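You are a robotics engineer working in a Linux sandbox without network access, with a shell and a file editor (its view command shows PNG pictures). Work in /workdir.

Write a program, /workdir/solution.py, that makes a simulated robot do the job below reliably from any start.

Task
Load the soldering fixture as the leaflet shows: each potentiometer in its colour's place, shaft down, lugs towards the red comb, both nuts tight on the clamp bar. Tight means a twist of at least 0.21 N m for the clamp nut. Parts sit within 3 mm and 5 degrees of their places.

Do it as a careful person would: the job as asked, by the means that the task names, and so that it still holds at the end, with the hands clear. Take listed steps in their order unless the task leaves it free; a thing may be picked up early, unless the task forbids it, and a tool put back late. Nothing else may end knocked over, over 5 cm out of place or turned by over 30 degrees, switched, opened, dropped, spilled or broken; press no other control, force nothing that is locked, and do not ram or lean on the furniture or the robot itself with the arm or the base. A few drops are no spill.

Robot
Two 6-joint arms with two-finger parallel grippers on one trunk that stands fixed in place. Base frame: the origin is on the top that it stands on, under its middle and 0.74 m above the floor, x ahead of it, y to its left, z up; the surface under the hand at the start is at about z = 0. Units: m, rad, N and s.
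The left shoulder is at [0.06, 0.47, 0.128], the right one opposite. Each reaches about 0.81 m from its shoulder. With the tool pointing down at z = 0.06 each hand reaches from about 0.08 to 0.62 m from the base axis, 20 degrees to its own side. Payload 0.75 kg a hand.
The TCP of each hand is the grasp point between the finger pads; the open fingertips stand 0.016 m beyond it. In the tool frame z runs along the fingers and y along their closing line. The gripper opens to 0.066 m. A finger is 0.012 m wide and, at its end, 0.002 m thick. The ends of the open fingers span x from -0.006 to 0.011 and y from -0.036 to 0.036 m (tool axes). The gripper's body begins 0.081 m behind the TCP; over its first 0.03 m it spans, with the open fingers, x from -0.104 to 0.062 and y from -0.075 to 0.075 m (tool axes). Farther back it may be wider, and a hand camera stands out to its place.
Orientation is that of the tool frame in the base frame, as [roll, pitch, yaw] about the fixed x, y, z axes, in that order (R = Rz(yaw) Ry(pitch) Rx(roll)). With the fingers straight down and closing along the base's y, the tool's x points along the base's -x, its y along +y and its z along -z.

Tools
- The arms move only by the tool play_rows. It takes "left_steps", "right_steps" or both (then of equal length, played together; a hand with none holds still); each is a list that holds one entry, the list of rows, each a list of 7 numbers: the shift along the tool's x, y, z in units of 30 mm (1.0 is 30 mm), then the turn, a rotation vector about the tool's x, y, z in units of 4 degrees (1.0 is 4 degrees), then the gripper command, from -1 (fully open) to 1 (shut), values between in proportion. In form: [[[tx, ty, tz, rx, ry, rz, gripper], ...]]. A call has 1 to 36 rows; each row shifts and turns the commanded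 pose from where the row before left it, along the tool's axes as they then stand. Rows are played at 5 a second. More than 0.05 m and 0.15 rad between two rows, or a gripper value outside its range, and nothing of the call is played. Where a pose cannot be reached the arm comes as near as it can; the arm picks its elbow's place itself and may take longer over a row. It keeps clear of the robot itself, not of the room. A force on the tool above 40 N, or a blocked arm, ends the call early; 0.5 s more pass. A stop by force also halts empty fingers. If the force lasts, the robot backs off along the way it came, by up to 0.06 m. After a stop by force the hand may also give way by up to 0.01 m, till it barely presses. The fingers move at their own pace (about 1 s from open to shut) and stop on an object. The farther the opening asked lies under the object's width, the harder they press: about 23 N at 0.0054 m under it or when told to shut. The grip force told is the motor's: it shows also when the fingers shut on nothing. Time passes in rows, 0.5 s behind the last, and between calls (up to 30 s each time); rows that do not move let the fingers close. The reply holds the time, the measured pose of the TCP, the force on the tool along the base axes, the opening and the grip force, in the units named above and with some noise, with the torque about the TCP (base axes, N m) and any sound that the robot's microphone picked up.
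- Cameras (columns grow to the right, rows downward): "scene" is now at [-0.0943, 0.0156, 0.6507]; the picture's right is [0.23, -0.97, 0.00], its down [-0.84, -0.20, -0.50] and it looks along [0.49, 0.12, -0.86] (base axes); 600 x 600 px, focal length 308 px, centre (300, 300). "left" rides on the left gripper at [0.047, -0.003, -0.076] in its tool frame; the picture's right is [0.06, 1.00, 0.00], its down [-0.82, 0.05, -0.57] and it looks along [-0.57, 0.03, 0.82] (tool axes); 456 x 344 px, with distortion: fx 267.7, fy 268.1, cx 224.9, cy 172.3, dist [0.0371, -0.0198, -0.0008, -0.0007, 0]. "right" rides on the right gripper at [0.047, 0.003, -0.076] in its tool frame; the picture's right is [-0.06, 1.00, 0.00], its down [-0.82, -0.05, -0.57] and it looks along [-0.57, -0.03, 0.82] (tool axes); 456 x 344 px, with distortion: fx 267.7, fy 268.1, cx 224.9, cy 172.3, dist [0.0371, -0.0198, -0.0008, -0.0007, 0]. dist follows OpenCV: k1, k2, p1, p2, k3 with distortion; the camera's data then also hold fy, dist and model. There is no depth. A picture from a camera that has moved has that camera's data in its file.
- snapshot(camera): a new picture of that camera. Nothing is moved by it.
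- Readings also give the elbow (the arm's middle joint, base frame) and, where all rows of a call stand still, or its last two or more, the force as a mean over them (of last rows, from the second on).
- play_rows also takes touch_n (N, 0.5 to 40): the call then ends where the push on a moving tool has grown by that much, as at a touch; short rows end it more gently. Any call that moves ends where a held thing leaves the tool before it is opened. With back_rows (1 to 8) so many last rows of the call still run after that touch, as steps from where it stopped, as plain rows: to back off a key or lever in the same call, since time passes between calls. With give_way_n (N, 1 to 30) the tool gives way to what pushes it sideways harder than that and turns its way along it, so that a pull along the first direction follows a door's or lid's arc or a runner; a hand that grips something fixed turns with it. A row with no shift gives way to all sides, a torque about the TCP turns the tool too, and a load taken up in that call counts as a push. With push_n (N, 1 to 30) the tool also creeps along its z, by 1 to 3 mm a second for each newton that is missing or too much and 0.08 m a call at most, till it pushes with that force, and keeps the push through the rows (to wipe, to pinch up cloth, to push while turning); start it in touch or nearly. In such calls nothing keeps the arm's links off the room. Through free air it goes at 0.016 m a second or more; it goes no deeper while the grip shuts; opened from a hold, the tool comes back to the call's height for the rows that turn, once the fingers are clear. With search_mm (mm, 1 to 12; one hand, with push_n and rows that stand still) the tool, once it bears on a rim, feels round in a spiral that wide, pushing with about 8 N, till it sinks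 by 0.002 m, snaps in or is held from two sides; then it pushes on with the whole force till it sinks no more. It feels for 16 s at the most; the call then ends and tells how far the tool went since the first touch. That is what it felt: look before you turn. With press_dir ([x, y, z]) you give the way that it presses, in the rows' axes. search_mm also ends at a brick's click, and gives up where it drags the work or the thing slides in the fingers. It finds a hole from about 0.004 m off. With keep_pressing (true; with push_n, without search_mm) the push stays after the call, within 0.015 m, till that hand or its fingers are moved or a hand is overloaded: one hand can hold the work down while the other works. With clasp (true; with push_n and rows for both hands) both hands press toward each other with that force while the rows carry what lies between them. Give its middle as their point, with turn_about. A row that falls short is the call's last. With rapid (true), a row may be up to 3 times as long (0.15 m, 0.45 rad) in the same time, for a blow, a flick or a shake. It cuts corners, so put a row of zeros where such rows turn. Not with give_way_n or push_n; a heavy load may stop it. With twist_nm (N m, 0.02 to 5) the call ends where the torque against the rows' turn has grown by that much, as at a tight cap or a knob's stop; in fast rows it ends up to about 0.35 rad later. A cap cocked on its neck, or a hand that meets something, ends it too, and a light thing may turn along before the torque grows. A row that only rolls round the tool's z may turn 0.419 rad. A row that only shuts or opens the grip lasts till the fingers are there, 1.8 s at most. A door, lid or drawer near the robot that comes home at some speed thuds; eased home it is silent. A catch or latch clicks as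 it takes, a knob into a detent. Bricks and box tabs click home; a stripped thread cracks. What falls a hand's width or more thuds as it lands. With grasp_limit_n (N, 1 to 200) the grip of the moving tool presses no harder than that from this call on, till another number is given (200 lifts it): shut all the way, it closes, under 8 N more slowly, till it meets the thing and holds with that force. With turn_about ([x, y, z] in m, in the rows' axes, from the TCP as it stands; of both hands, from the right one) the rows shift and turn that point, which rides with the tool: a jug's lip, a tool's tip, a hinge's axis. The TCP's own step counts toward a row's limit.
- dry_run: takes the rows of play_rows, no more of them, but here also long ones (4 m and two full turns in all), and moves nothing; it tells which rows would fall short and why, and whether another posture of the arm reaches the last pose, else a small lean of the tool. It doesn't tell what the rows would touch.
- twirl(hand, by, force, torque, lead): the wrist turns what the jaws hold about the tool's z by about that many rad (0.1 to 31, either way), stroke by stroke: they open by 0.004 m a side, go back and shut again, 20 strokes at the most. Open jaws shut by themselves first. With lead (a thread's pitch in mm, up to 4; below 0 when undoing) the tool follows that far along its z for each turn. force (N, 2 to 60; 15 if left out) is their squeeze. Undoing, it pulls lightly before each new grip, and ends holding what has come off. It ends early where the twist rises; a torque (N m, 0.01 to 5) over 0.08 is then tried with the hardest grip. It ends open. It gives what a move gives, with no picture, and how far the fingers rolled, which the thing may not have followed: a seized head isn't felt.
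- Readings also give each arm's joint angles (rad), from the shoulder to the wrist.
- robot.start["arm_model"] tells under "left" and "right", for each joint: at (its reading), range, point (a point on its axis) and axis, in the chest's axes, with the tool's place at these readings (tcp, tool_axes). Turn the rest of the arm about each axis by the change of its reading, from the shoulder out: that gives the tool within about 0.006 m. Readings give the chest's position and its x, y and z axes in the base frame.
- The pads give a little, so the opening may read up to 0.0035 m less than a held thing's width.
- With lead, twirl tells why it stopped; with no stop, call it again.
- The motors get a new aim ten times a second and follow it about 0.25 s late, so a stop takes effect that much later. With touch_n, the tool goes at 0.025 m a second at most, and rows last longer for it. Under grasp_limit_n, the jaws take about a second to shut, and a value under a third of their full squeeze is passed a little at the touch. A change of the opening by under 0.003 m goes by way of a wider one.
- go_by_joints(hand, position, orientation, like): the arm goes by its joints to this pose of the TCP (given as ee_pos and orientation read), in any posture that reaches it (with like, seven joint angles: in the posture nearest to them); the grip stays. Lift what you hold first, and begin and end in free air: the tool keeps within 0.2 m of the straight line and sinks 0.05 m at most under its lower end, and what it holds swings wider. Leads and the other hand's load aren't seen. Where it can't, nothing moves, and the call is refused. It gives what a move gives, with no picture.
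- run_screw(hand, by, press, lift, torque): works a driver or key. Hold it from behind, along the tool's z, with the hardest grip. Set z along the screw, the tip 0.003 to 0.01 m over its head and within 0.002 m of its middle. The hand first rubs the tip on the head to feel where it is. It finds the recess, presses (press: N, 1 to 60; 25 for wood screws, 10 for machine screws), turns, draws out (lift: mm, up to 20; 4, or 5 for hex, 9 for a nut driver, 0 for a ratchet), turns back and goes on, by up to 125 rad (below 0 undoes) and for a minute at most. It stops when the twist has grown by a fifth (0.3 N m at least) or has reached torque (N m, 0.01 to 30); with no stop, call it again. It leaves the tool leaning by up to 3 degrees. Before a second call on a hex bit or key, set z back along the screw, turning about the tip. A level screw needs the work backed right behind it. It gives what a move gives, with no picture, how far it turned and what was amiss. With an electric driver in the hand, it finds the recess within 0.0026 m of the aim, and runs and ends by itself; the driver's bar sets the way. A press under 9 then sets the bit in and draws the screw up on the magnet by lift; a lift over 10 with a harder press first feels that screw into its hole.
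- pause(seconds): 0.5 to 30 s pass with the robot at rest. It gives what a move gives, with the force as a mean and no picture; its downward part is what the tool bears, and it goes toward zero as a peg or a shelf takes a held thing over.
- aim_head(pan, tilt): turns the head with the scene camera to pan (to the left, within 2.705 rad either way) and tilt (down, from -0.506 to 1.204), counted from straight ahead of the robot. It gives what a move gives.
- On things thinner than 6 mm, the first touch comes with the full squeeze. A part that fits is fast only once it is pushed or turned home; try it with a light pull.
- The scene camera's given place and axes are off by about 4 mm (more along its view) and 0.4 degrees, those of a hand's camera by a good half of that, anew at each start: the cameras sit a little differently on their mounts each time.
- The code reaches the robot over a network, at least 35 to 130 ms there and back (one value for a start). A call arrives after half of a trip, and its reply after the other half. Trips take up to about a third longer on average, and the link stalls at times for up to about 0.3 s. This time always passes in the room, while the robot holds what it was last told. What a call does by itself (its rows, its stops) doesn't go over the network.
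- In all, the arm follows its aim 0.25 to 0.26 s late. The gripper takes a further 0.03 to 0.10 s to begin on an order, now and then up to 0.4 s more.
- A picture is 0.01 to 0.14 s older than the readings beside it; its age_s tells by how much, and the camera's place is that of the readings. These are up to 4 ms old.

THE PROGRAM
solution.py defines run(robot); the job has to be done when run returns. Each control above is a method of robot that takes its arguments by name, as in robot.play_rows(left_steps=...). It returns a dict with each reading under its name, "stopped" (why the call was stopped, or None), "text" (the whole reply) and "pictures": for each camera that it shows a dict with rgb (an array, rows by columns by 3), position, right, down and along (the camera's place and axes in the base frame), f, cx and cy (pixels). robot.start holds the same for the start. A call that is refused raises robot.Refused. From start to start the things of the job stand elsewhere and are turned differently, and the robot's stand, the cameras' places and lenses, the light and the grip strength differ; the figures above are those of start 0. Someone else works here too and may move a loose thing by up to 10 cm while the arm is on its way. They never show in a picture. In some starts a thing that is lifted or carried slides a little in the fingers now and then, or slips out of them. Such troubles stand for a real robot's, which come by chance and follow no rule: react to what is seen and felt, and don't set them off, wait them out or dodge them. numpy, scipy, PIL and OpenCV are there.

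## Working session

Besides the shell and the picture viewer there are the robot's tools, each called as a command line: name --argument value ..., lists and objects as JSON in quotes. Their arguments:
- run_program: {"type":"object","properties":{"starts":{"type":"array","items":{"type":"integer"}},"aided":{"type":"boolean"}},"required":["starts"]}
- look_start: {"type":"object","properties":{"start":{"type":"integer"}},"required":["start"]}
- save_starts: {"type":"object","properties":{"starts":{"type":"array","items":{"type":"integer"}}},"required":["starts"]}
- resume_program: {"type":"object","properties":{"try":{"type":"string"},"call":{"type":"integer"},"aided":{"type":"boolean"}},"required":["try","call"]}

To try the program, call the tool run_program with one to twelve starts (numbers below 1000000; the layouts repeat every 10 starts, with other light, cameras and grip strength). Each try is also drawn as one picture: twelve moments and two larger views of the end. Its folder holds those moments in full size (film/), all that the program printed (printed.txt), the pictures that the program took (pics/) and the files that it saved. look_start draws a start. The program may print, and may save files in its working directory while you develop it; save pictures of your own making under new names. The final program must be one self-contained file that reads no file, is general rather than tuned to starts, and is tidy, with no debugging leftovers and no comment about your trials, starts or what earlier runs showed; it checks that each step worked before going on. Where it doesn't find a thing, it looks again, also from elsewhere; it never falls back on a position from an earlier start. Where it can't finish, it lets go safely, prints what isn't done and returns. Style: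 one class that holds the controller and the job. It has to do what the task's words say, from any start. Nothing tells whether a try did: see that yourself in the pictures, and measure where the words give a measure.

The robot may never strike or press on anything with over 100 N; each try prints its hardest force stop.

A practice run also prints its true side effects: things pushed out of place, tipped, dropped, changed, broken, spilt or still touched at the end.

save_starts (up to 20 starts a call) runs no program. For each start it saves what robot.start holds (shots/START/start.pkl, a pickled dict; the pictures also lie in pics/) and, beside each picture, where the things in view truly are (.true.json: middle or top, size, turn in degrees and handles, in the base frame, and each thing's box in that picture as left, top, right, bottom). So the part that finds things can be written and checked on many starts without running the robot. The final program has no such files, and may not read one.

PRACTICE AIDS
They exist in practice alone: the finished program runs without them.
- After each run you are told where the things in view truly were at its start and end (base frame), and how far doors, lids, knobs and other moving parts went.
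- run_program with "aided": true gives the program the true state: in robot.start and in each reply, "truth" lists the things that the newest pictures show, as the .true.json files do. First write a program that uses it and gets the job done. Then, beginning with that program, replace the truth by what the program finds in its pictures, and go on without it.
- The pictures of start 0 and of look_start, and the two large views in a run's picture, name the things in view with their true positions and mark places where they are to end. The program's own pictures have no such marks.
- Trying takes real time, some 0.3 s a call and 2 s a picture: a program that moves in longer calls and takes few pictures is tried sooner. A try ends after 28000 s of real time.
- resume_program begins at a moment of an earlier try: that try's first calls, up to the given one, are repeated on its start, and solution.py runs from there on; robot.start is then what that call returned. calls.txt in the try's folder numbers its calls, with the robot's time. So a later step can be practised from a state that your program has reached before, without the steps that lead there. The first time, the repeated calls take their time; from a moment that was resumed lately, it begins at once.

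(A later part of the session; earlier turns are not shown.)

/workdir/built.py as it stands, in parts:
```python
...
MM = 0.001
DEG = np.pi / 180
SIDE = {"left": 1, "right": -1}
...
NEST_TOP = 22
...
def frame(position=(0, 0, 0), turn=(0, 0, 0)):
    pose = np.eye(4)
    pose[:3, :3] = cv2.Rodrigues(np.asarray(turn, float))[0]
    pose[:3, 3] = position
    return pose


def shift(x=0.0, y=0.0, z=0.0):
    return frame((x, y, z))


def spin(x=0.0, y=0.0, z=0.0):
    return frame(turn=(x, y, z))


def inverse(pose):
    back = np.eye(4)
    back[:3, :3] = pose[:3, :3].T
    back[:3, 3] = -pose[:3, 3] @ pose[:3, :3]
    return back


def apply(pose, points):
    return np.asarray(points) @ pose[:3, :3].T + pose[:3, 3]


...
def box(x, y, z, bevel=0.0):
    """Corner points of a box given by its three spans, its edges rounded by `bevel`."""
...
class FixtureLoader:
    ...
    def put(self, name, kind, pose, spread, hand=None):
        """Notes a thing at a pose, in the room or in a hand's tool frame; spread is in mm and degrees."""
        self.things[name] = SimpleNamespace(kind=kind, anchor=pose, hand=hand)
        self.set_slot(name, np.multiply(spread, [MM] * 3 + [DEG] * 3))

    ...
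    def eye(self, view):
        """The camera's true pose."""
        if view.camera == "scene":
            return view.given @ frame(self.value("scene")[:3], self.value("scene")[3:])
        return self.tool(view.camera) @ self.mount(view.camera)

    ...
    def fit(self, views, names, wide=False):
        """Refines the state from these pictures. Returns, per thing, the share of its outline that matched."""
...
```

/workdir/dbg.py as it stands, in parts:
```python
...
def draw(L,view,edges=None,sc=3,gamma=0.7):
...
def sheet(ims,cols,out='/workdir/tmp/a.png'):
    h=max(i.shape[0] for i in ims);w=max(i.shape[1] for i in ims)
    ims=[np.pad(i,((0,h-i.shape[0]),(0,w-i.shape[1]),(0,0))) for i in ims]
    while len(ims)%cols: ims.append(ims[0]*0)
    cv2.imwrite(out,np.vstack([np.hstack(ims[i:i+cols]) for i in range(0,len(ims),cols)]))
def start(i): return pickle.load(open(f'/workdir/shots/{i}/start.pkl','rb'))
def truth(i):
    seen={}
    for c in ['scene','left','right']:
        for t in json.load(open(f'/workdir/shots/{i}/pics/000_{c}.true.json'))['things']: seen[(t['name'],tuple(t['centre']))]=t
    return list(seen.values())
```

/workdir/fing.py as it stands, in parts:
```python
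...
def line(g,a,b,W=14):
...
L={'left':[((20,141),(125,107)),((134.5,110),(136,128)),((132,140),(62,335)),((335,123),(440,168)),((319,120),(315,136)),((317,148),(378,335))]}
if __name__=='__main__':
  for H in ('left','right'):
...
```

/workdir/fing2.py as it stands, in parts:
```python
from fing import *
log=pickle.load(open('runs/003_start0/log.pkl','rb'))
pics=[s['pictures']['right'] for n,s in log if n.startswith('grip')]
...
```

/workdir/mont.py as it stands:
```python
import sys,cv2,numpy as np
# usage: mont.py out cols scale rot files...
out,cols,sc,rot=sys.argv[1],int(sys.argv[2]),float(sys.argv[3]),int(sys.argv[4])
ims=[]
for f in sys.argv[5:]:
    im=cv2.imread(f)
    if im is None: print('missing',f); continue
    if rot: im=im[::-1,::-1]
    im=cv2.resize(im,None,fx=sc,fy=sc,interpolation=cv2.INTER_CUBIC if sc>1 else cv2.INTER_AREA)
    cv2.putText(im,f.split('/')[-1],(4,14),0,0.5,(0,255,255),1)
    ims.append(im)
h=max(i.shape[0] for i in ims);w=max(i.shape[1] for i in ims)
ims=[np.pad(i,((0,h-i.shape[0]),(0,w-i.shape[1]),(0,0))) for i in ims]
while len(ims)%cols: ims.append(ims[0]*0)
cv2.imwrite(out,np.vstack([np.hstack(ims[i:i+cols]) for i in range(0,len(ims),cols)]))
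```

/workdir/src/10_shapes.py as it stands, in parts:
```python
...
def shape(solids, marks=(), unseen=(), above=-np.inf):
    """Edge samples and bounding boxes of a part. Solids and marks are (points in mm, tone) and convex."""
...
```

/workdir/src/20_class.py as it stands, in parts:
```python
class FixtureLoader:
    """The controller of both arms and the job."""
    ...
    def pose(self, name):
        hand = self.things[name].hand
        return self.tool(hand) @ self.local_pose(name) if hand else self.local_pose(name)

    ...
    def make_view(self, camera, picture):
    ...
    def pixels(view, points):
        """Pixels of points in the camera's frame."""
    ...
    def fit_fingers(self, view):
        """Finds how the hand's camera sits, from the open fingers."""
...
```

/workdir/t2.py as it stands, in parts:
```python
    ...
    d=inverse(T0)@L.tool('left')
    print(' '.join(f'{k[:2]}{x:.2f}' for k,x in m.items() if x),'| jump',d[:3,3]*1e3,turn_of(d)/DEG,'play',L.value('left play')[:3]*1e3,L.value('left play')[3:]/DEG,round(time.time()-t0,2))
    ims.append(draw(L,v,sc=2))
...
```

```bash
cd /workdir; cat solution.py; ls runs/003_start0 runs/003_start0/pics runs/002_start4; cat shots/0/pics/000_scene.true.json | head -c 5000
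```

```text
import numpy as np, pickle, cv2, time
from scipy.spatial.transform import Rotation as Rot
def down(head, tilt=0):
    return Rot.from_euler('z',head,degrees=True).as_matrix()@Rot.from_euler('y',-tilt,degrees=True).as_matrix()@np.diag([-1.,1,-1])
def run(robot):
    log=[]
    H='left'
    def rec(tag,r,**k):
        log.append((tag,{a:b for a,b in r.items() if a!='text'},k)); return r
    def go(p,R):
        r=robot.go_by_joints(hand=H,position=[float(x) for x in p],orientation=Rot.from_matrix(R).as_euler('xyz').tolist())
        return rec('go',r,p=p,R=R)
    def rows(rs,**k):
        return rec('rows',robot.play_rows(left_steps=[[[float(x) for x in q] for q in rs]],**k),rows=rs)
    def show(tag,r,p,R):
        e=np.array(r[H+'_ee_pos'])-p
        w=Rot.from_matrix(Rot.from_euler('xyz',r[H+'_orientation']).as_matrix()@R.T).as_rotvec(degrees=True)
        print(tag,'t',r['t'],'err mm',np.round(e*1e3,1),'deg',np.round(w,2),'F',r[H+'_wrist_force'],r['stopped'])
    p=np.array([0.32,0.15,0.14]);R=down(0)
    r=go(p,R);show('go',r,p,R)
    for i in range(4):
        r=rec('pause',robot.pause(seconds=2));show('pause',r,p,R)
    for i in range(3):
        r=rows([[0,0,0,0,0,0,-1]]*1);show('zero',r,p,R)
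    for i in range(3):
        r=rows([[0,0,0,0,0,0,-1]]*10);show('zero10',r,p,R)
    p0=p.copy()
    for ax in range(3):
        for s in [1]*8+[-1]*10:
            d=np.zeros(3);d[ax]=s*0.001
            p=p+d
            r=rows([list(R.T@d/0.03)+[0,0,0,-1]]);show(f'step {ax} cmd {np.round((p-p0)*1e3)[ax]}',r,p0,R)
    for amp in (0.003,0.006,0.01):
      for rep in range(2):
        # decaying dither
        pts=[np.array([1,1,1.])*amp*(-0.8)**k for k in range(12)]+[np.zeros(3)]
        prev=np.zeros(3);rs=[]
        for q in pts:
            rs.append(list(R.T@(q-prev)/0.03)+[0,0,0,-1]);prev=q
        r=rows(rs);show(f'dither {amp}',r,p,R)
    for d in ([0.03,0,0],[-0.03,0,0],[0,0.03,0],[0,-0.03,0],[0,0,0.03],[0,0,-0.03]):
        d=np.array(d);p=p+d
        r=rows([list(R.T@d/0.03/3)+[0,0,0,-1]]*3);show(f'move {d}',r,p,R)
        r=rec('pause',robot.pause(seconds=1));show('pause',r,p,R)
    print(r['text'])
    # calibration pictures
    rng=np.random.default_rng(0)
    for i in range(36):
        head=rng.uniform(-150,60);tilt=rng.uniform(-25,15)
        R=down(head,tilt)@Rot.from_euler('x',rng.uniform(-8,8),degrees=True).as_matrix()
        a=np.radians(17)
        d=R@np.array([-np.sin(a),0,np.cos(a)])
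        cam=np.array([0.28+rng.uniform(-.03,.03),0.15+rng.uniform(-.08,.08),0])-d*rng.uniform(0.24,0.34)
        p=cam-R@np.array([0.047,0,-0.076])
        if p[2]<0.14 or np.hypot(p[0],p[1])<0.2: continue
        try: r=go(p,R)
        except robot.Refused as e: print('refused');continue
        r=rec('pause',robot.pause(seconds=0.5))
        rec('snap',robot.snapshot(camera=H))
    pickle.dump(log,open('log.pkl','wb'))
runs/002_start4:
pics

runs/003_start0:
bars1.png
calls.txt
clamp1.png
comb1.png
comb2.png
comb3.png
film
film.png
leaf1.png
leaf2.png
leaf3.png
leaf4.png
leaf5.png
leaf6.png
log.pkl
nest1.png
nest2.png
nest3.png
nest4.png
nut1.png
nut2.png
pics
plate1.png
plate2.png
plate3.png
plate4.png
plate5.png
pot1.png
pot2.png
printed.txt
solution.py

runs/003_start0/pics:
000_left.json
000_left.png
000_right.json
000_right.png
000_scene.json
000_scene.png
003_left.json
003_left.png
005_left.json
005_left.png
008_left.json
008_left.png
010_left.json
010_left.png
012_left.json
012_left.png
014_left.json
014_left.png
018_left.json
018_left.png
020_left.json
020_left.png
022_left.json
022_left.png
024_left.json
024_left.png
027_left.json
027_left.png
029_left.json
029_left.png
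031_left.json
031_left.png
034_left.json
034_left.png
036_left.json
036_left.png
040_right.json
040_right.png
042_right.json
042_right.png
044_right.json
044_right.png
047_right.json
047_right.png
049_right.json
049_right.png
052_right.json
052_right.png
054_right.json
054_right.png
056_right.json
056_right.png
059_right.json
059_right.png
062_right.json
062_right.png
064_right.json
064_right.png
067_right.json
067_right.png
069_right.json
069_right.png
071_right.json
071_right.png
073_right.json
073_right.png
{"time_s": 0.0, "things": [{"name": "nest bar", "centre": [0.205, -0.105, 0.013], "size": [0.306, 0.028, 0.025], "yaw": -4.0, "tilt": 0, "foot_top_z": [0.0, 0.025], "box": [362, 285, 401, 415]}, {"name": "clamp bar", "centre": [0.225, -0.197, 0.007], "size": [0.306, 0.014, 0.014], "yaw": 13.0, "tilt": 0, "foot_top_z": [0.0, 0.014], "box": [409, 286, 444, 418]}, {"name": "lead comb", "centre": [0.294, -0.278, 0.014], "size": [0.266, 0.014, 0.028], "yaw": -177.0, "tilt": 0, "foot_top_z": [0.0, 0.028], "box": [453, 276, 473, 383]}, {"name": "green potentiometer", "centre": [0.141, 0.342, 0.016], "size": [0.016, 0.028, 0.032], "yaw": 21.0, "tilt": 0, "foot_top_z": [0.0, 0.032], "box": [176, 320, 190, 330]}, {"name": "green potentiometer", "centre": [0.395, 0.313, 0.016], "size": [0.016, 0.028, 0.032], "yaw": 61.0, "tilt": 0, "foot_top_z": [0.0, 0.032], "box": [227, 239, 239, 251]}, {"name": "blue potentiometer", "centre": [0.352, 0.523, 0.016], "size": [0.016, 0.028, 0.032], "yaw": 94.0, "tilt": 0, "foot_top_z": [0.0, 0.032], "box": [148, 237, 158, 249]}, {"name": "green potentiometer", "centre": [0.389, 0.175, 0.016], "size": [0.016, 0.028, 0.032], "yaw": 38.0, "tilt": 0, "foot_top_z": [0.0, 0.032], "box": [277, 250, 289, 261]}, {"name": "blue potentiometer", "centre":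 [0.44, 0.332, 0.016], "size": [0.016, 0.028, 0.032], "yaw": -13.0, "tilt": 0, "foot_top_z": [0.0, 0.032], "box": [226, 224, 237, 235]}, {"name": "blue potentiometer", "centre": [0.343, 0.28, 0.016], "size": [0.016, 0.028, 0.032], "yaw": 44.0, "tilt": 0, "foot_top_z": [0.0, 0.032], "box": [233, 257, 244, 266]}, {"name": "green potentiometer", "centre": [0.247, 0.542, 0.016], "size": [0.016, 0.028, 0.032], "yaw": 86.0, "tilt": 0, "foot_top_z": [0.0, 0.032], "box": [120, 267, 133, 279]}, {"name": "blue potentiometer", "centre": [0.157, 0.233, 0.016], "size": [0.016, 0.028, 0.032], "yaw": -151.0, "tilt": 0, "foot_top_z": [0.0, 0.032], "box": [225, 322, 239, 333]}, {"name": "clamp nut", "centre": [0.138, 0.082, 0.008], "size": [0.03, 0.03, 0.015], "yaw": 68.0, "tilt": 0, "foot_top_z": [0.0, 0.015], "box": [288, 346, 301, 361]}, {"name": "clamp nut", "centre": [0.377, 0.122, 0.008], "size": [0.03, 0.03, 0.015], "yaw": 94.0, "tilt": 0, "foot_top_z": [0.0, 0.015], "box": [296, 259, 308, 271]}, {"name": "thumb nut", "centre": [0.403, -0.468, 0.008], "size": [0.025, 0.025, 0.015], "yaw": 90.0, "tilt": 0, "foot_top_z": [0.0, 0.015], "box": [534, 297, 548, 308]}, {"name": "thumb nut", "centre": [0.338, -0.468, 0.008], "size": [0.025, 0.025, 0.015], "yaw": 90.0, "tilt": 0, "foot_top_z": [0.0, 0.015], "box": [539, 320, 553, 331]}, {"name": "spacer", "centre": [0.273, -0.468, 0.017], "size": [0.014, 0.014, 0.034], "yaw": 90.0, "tilt": 0, "foot_top_z": [0.0, 0.034], "box": [544, 344, 562, 356]}]}
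```

View /workdir/start0/pics/000_scene.png

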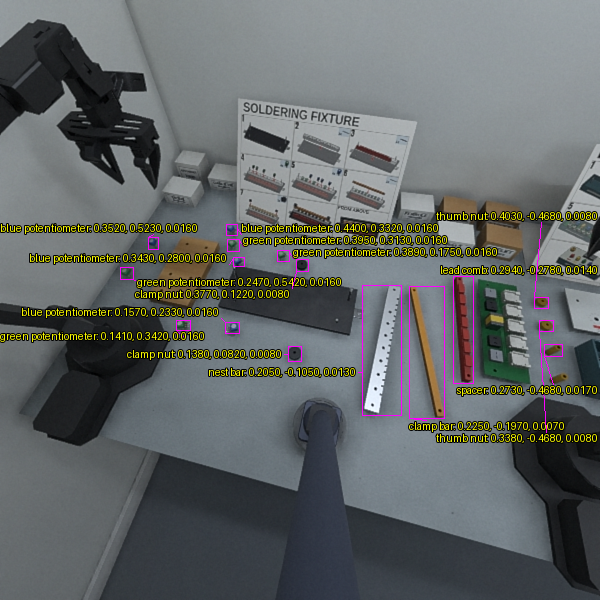

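```bash
cd /workdir; python3 mont.py tmp/a.png 2 2 1 runs/003_start0/nest1.png runs/003_start0/nest2.png runs/003_start0/nest3.png runs/003_start0/nest4.png; python3 mont.py tmp/b.png 2 2 1 runs/003_start0/clamp1.png runs/003_start0/comb1.png runs/003_start0/comb2.png runs/003_start0/comb3.png; python3 mont.py tmp/c.png 2 2 1 runs/003_start0/leaf{3,4,5,6}.png
```

```text
(no output)
```

View /workdir/tmp/a.png

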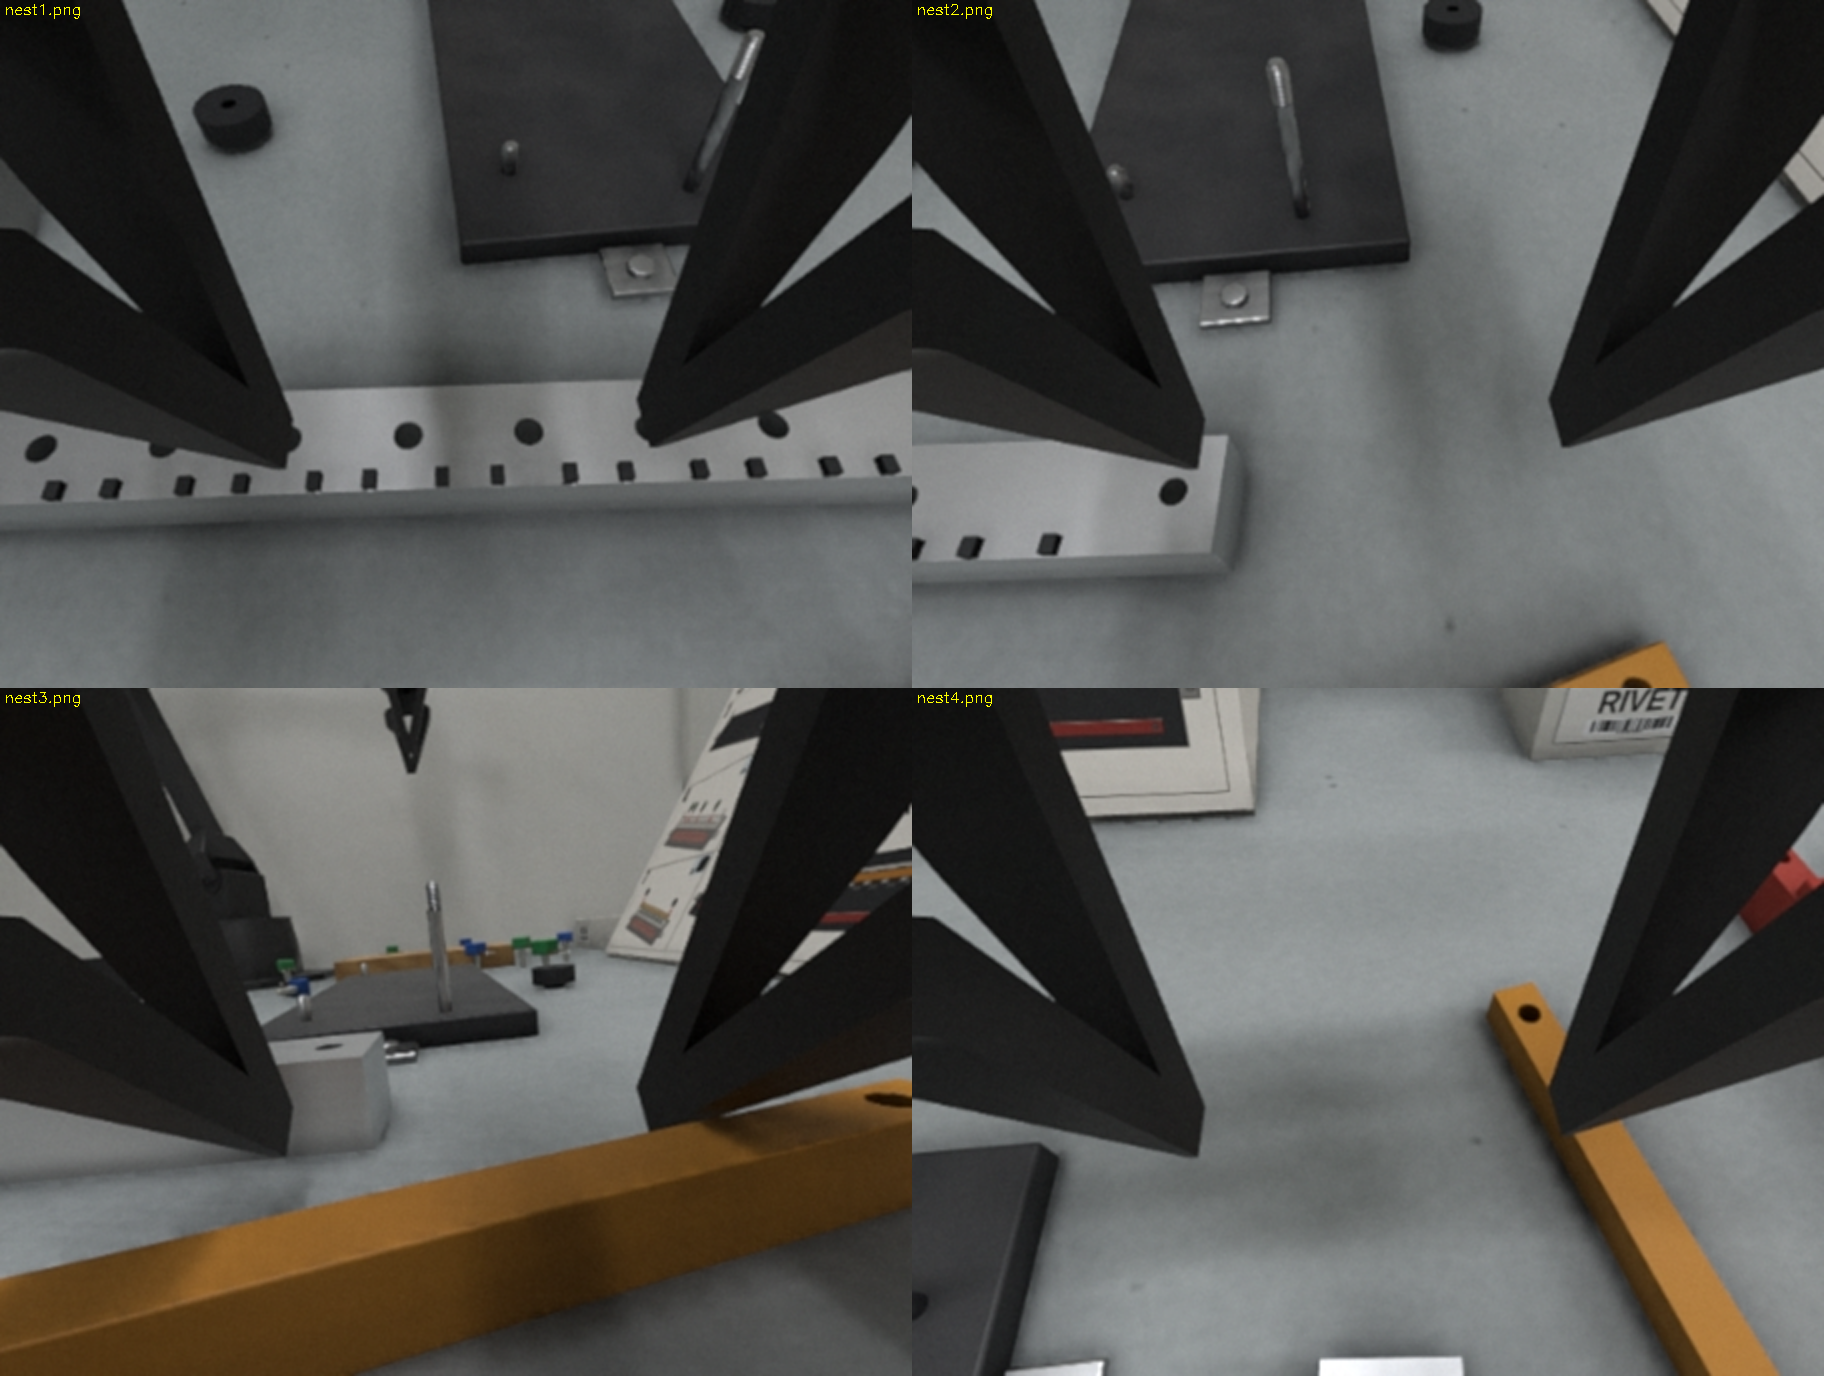

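View /workdir/tmp/b.png

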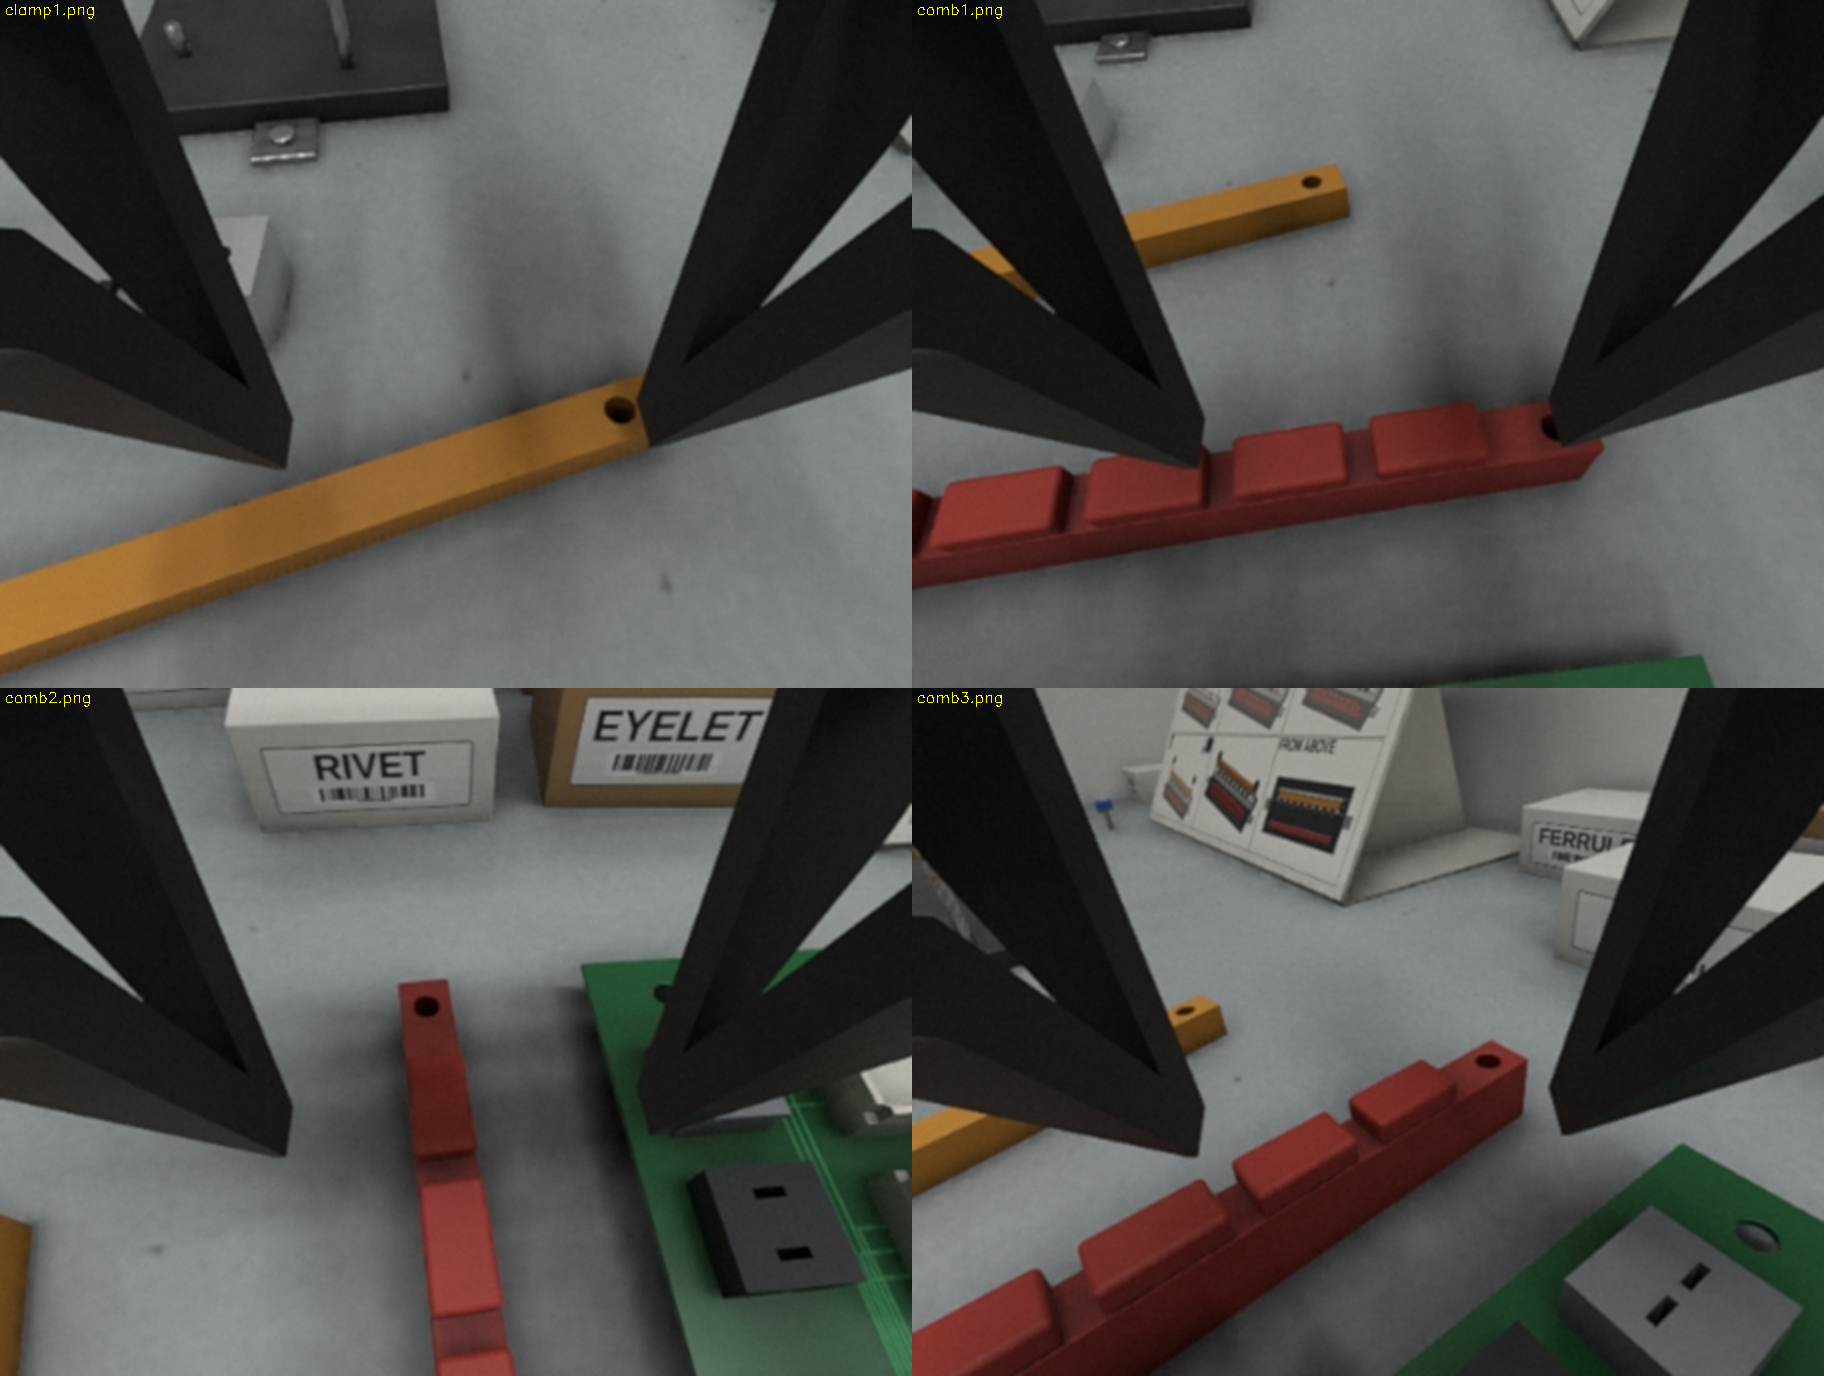

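View /workdir/tmp/c.png

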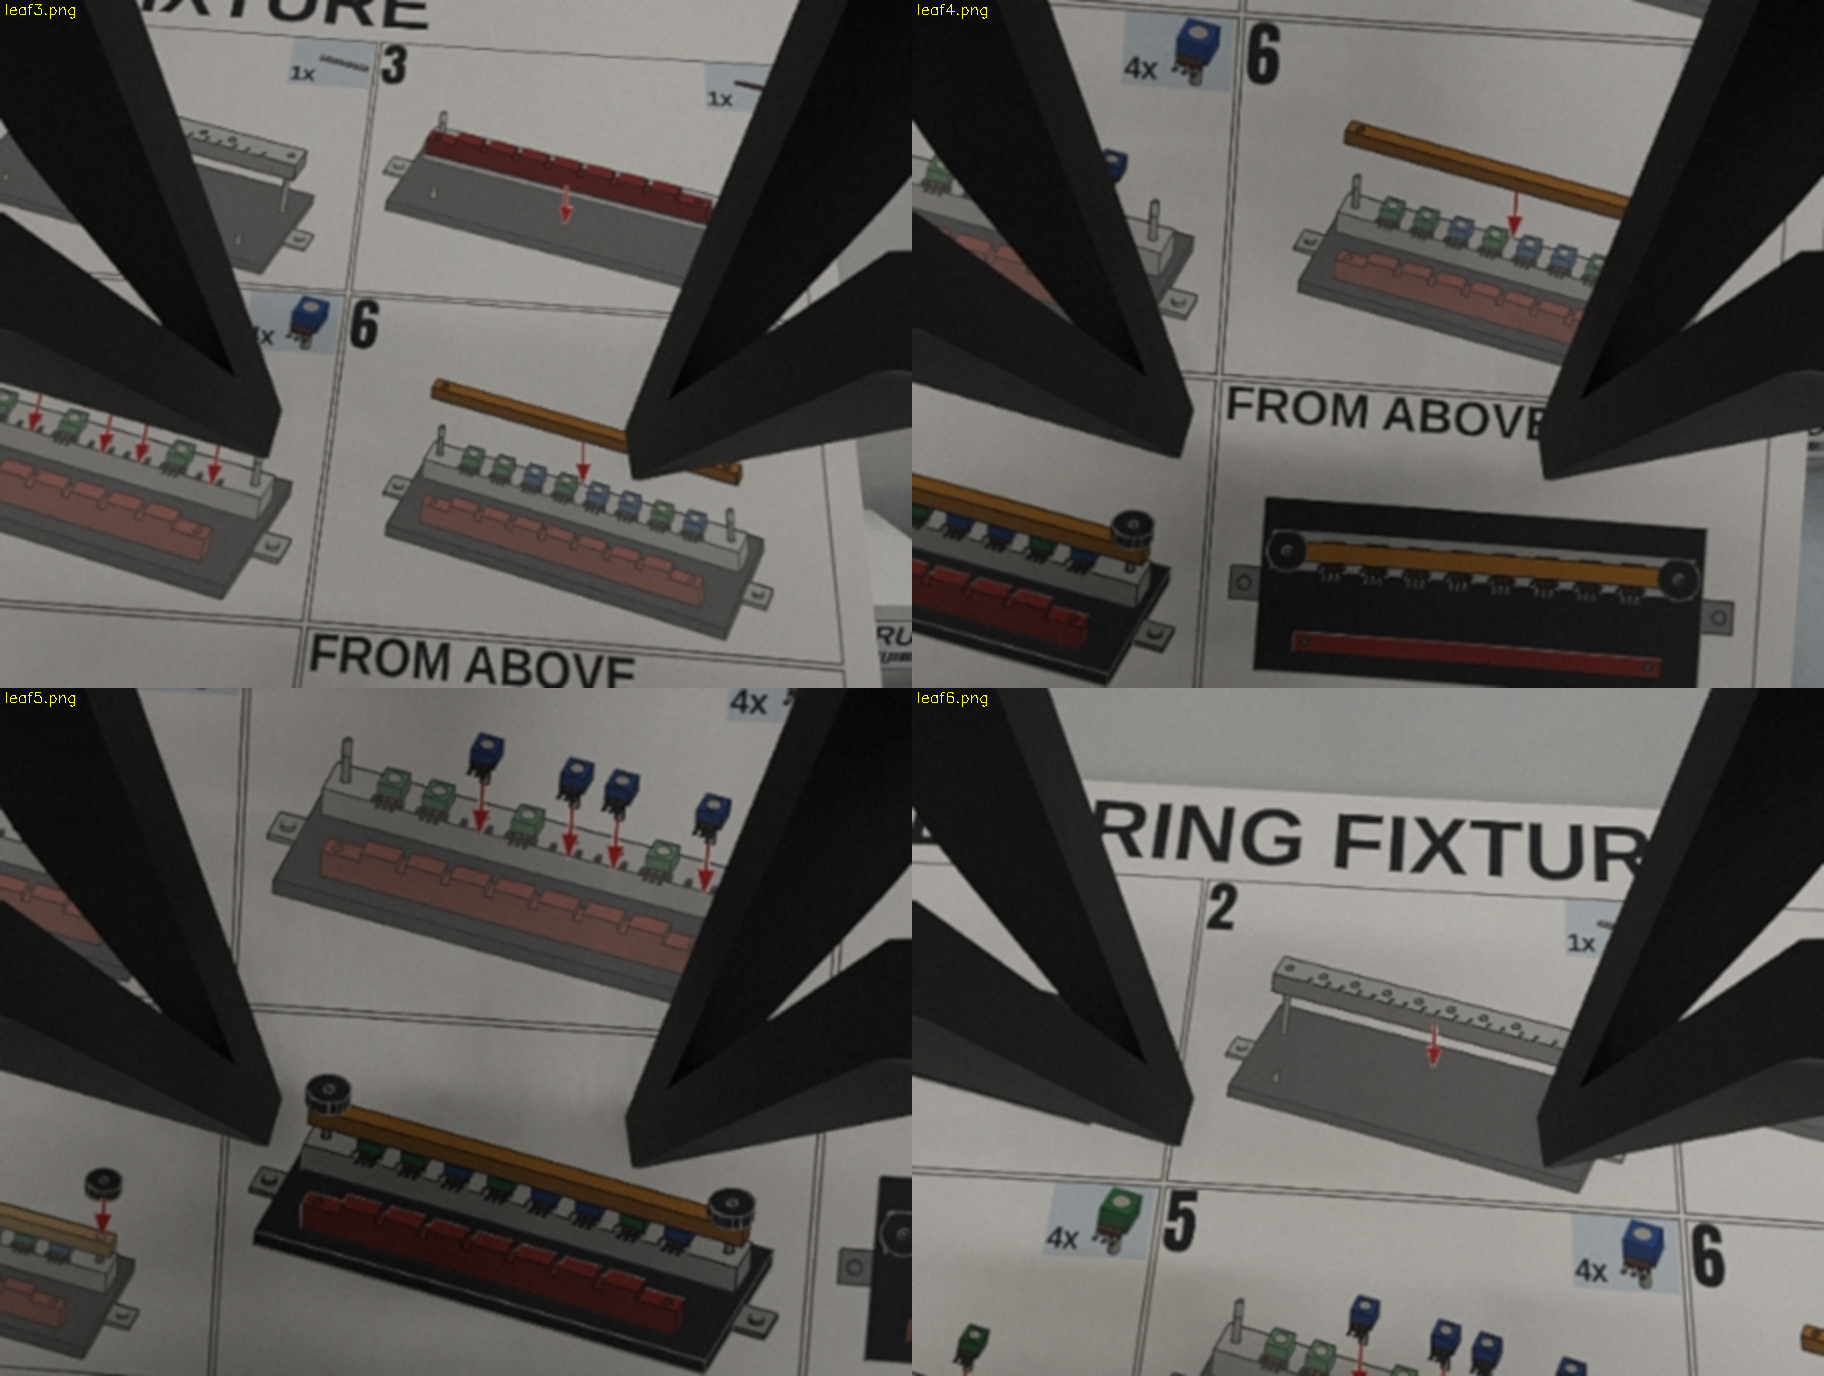

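```bash
cd /workdir; cat > m1.py <<'EOF'
from dbg import *
log=pickle.load(open('runs/003_start0/log.pkl','rb'))
s=start(0);L=FixtureLoader(SimpleNamespace(start=s))
for h in SIDE: print(L.fit_fingers(L.make_view(h,s['pictures'][h])))
L.put('plate','plate',frame((0.2985,0.130,0),(0,0,-np.pi/2)),[1,1,0.01,0.01,0.01,0.1])
L.shapes['nest']=shape([(box((-153, 153), (-14, 14), (0, NEST_TOP)), "any")])
names=['plate']
for t in truth(0):
    a=t['yaw']*DEG;k={'nest bar':'nest','clamp bar':'clamp','lead comb':'comb','clamp nut':'nut'}.get(t['name'],t['name'].split()[0])
    if k not in L.shapes: continue
    n=k if k in('nest','comb','clamp') else k+str(len(names))
    if k=='nest': t['centre']=[0.125,-0.103];a=-5*DEG
    L.put(n,k,frame((*t['centre'][:2],0),(0,0,a))@shift(y=0.006 if k in('green','blue') else 0),[.5,.5,0.01,0.01,0.01,.5],None);names.append(n)
def ortho(L,v,P,xs,ys,z,sc):
    X,Y=np.meshgrid(np.arange(xs[0],xs[1],1/sc),np.arange(ys[1],ys[0],-1/sc))
    p=np.stack([X,Y,X*0+z],-1)*MM
    px=L.pixels(v,apply(inverse(L.eye(v))@P,p))
    im=cv2.remap((255*(v.rgb.clip(0,255)/255)**.7).astype(np.uint8)[...,::-1].copy(),np.float32(px),None,cv2.INTER_CUBIC)
    for x in range(int(np.ceil(xs[0]/10))*10,int(xs[1]),10):
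        u=int((x-xs[0])*sc);cv2.line(im,(u,0),(u,6),(0,255,255));cv2.putText(im,str(x),(u-10,18),0,.35,(0,255,255))
    return im
if __name__=='__main__':
  print([n for n,r in log])
  ims=[];ims2=[]
  for n,r in log:
    if 'pictures' not in r or 'right' not in r['pictures'] or n.startswith('grip'): continue
    v=L.make_view('right',r['pictures']['right'])
    nn=[k for k in names if not(k=='nest' and n=='bars1')]
    m=L.fit([v],nn,True);print(n,' '.join(f'{k[:2]}{x:.2f}' for k,x in m.items() if x))
    ims2.append(draw(L,v,sc=1))
    if n in('nest1','nest2'): ims.append(ortho(L,v,L.pose('nest'),(-160,160),(-22,22),22,5.5))
    if n in('comb1','comb2','comb3'): ims.append(ortho(L,v,L.pose('comb')@spin(z=np.pi),(-160,160),(-14,14),22,5.5))
    if n in('clamp1','nest4'): ims.append(ortho(L,v,L.pose('clamp'),(-160,160),(-14,14),14,5.5))
  sheet(ims,1);sheet(ims2,3,'tmp/b.png')
EOF
python3 m1.py
```

```text
0.9886363636363636
0.9772727272727273
['leaf1', 'leaf2', 'leaf3', 'leaf4', 'leaf5', 'leaf6', 'plate1', 'plate2', 'plate3', 'plate4', 'plate5', 'pot1', 'pot2', 'nut1', 'nut2', 'bars1', 'nest1', 'nest2', 'nest3', 'nest4', 'clamp1', 'comb1', 'comb2', 'comb3', 'grip-1.0', 'grip-0.5', 'grip0.0', 'grip0.3', 'grip0.6', 'grip1.0']
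bars1 pl1.00 cl0.97 co0.99 gr1.00 nu0.92
nest1 pl0.82 ne0.92 nu1.00
nest2 pl0.99 ne0.68 cl0.84 nu0.83
nest3 pl0.09 ne0.45 cl0.97 gr0.38 gr0.93 bl0.44 gr0.77 bl0.69 bl0.80 gr0.75 nu0.84
nest4 pl0.85 ne0.54 cl0.92
clamp1 pl1.00 ne0.40 cl0.96
comb1 pl0.86 ne0.64 cl0.88 co0.73
comb2 cl1.00 co0.77
comb3 cl0.93 co0.72 bl0.71
```

View /workdir/tmp/a.png

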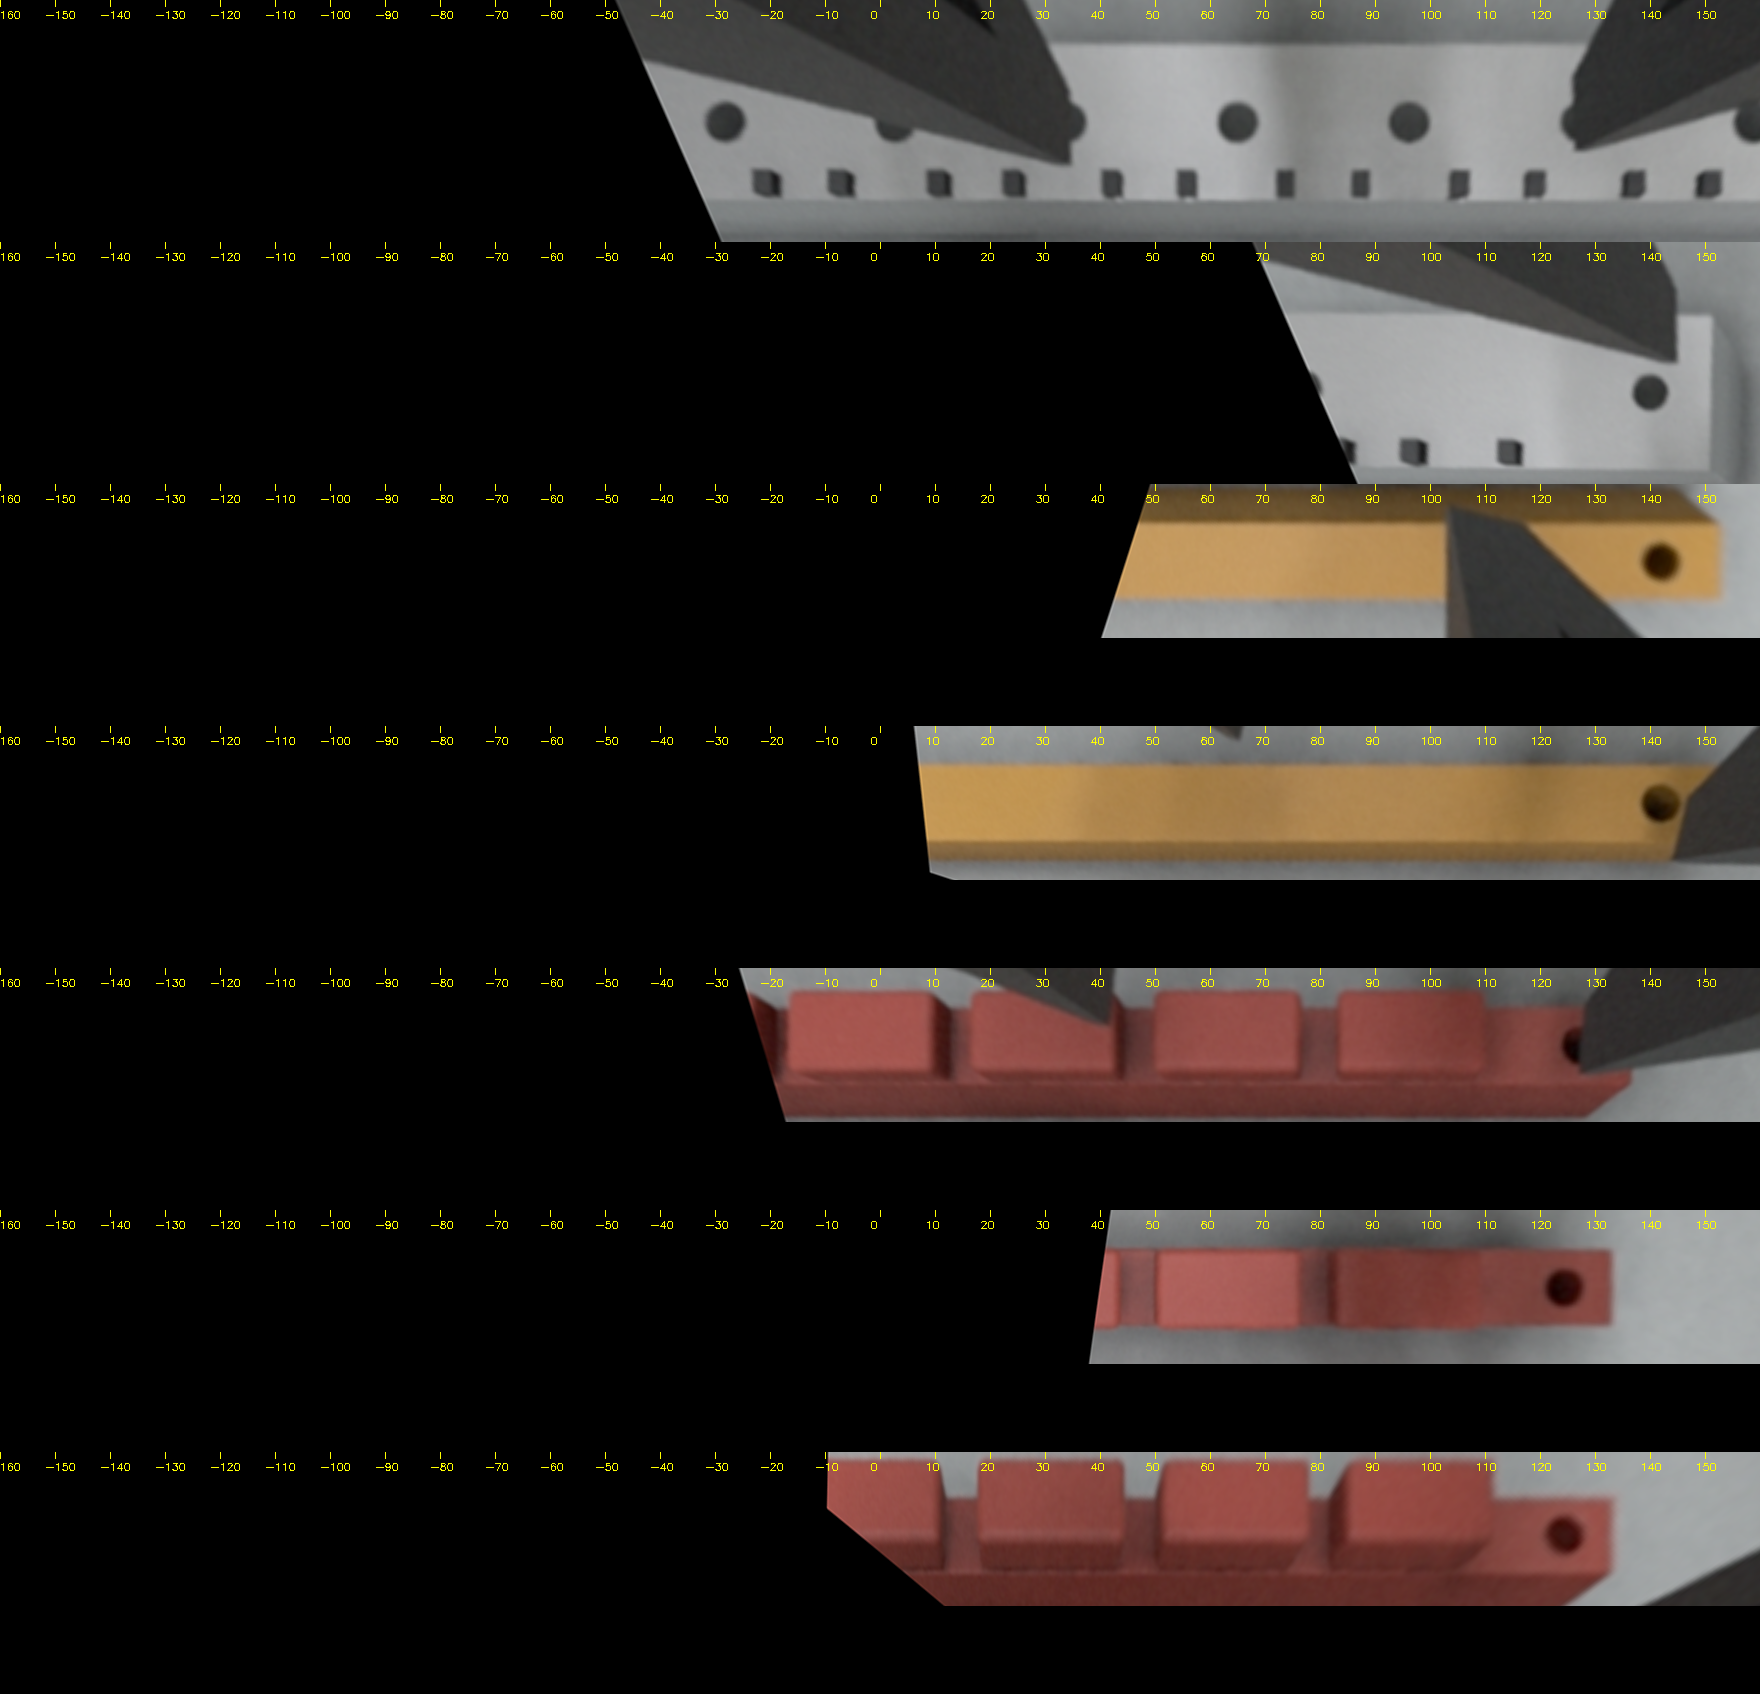

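```bash
cd /workdir; cat > m2.py <<'EOF'
from dbg import *
from m1 import ortho
ims=[]
for i in range(10):
    s=start(i);L=FixtureLoader(SimpleNamespace(start=s))
    L.shapes['nest']=shape([(box((-153, 153), (-14, 14), (0, NEST_TOP)), "any")])
    for t in truth(i):
        if t['name']=='nest bar':
            L.put('nest','nest',frame((*t['centre'][:2],0),(0,0,t['yaw']*DEG)),[.5,.5,0.01,0.01,0.01,.5])
    v=L.make_view('scene',s['pictures']['scene']);L.fit([v],['nest'],True)
    ims.append(ortho(L,v,L.pose('nest'),(-160,160),(-20,20),22,3))
a=cv2.imread('runs/003_start0/leaf2.png')[::-1,::-1];b=cv2.imread('runs/003_start0/bars1.png')[::-1,::-1]
sheet(ims,2)
sheet([cv2.resize(x,None,fx=2,fy=2,interpolation=2) for x in (a,b)],2,'tmp/b.png')
EOF
python3 m2.py
```

```text
0.9886363636363636
0.9772727272727273
```

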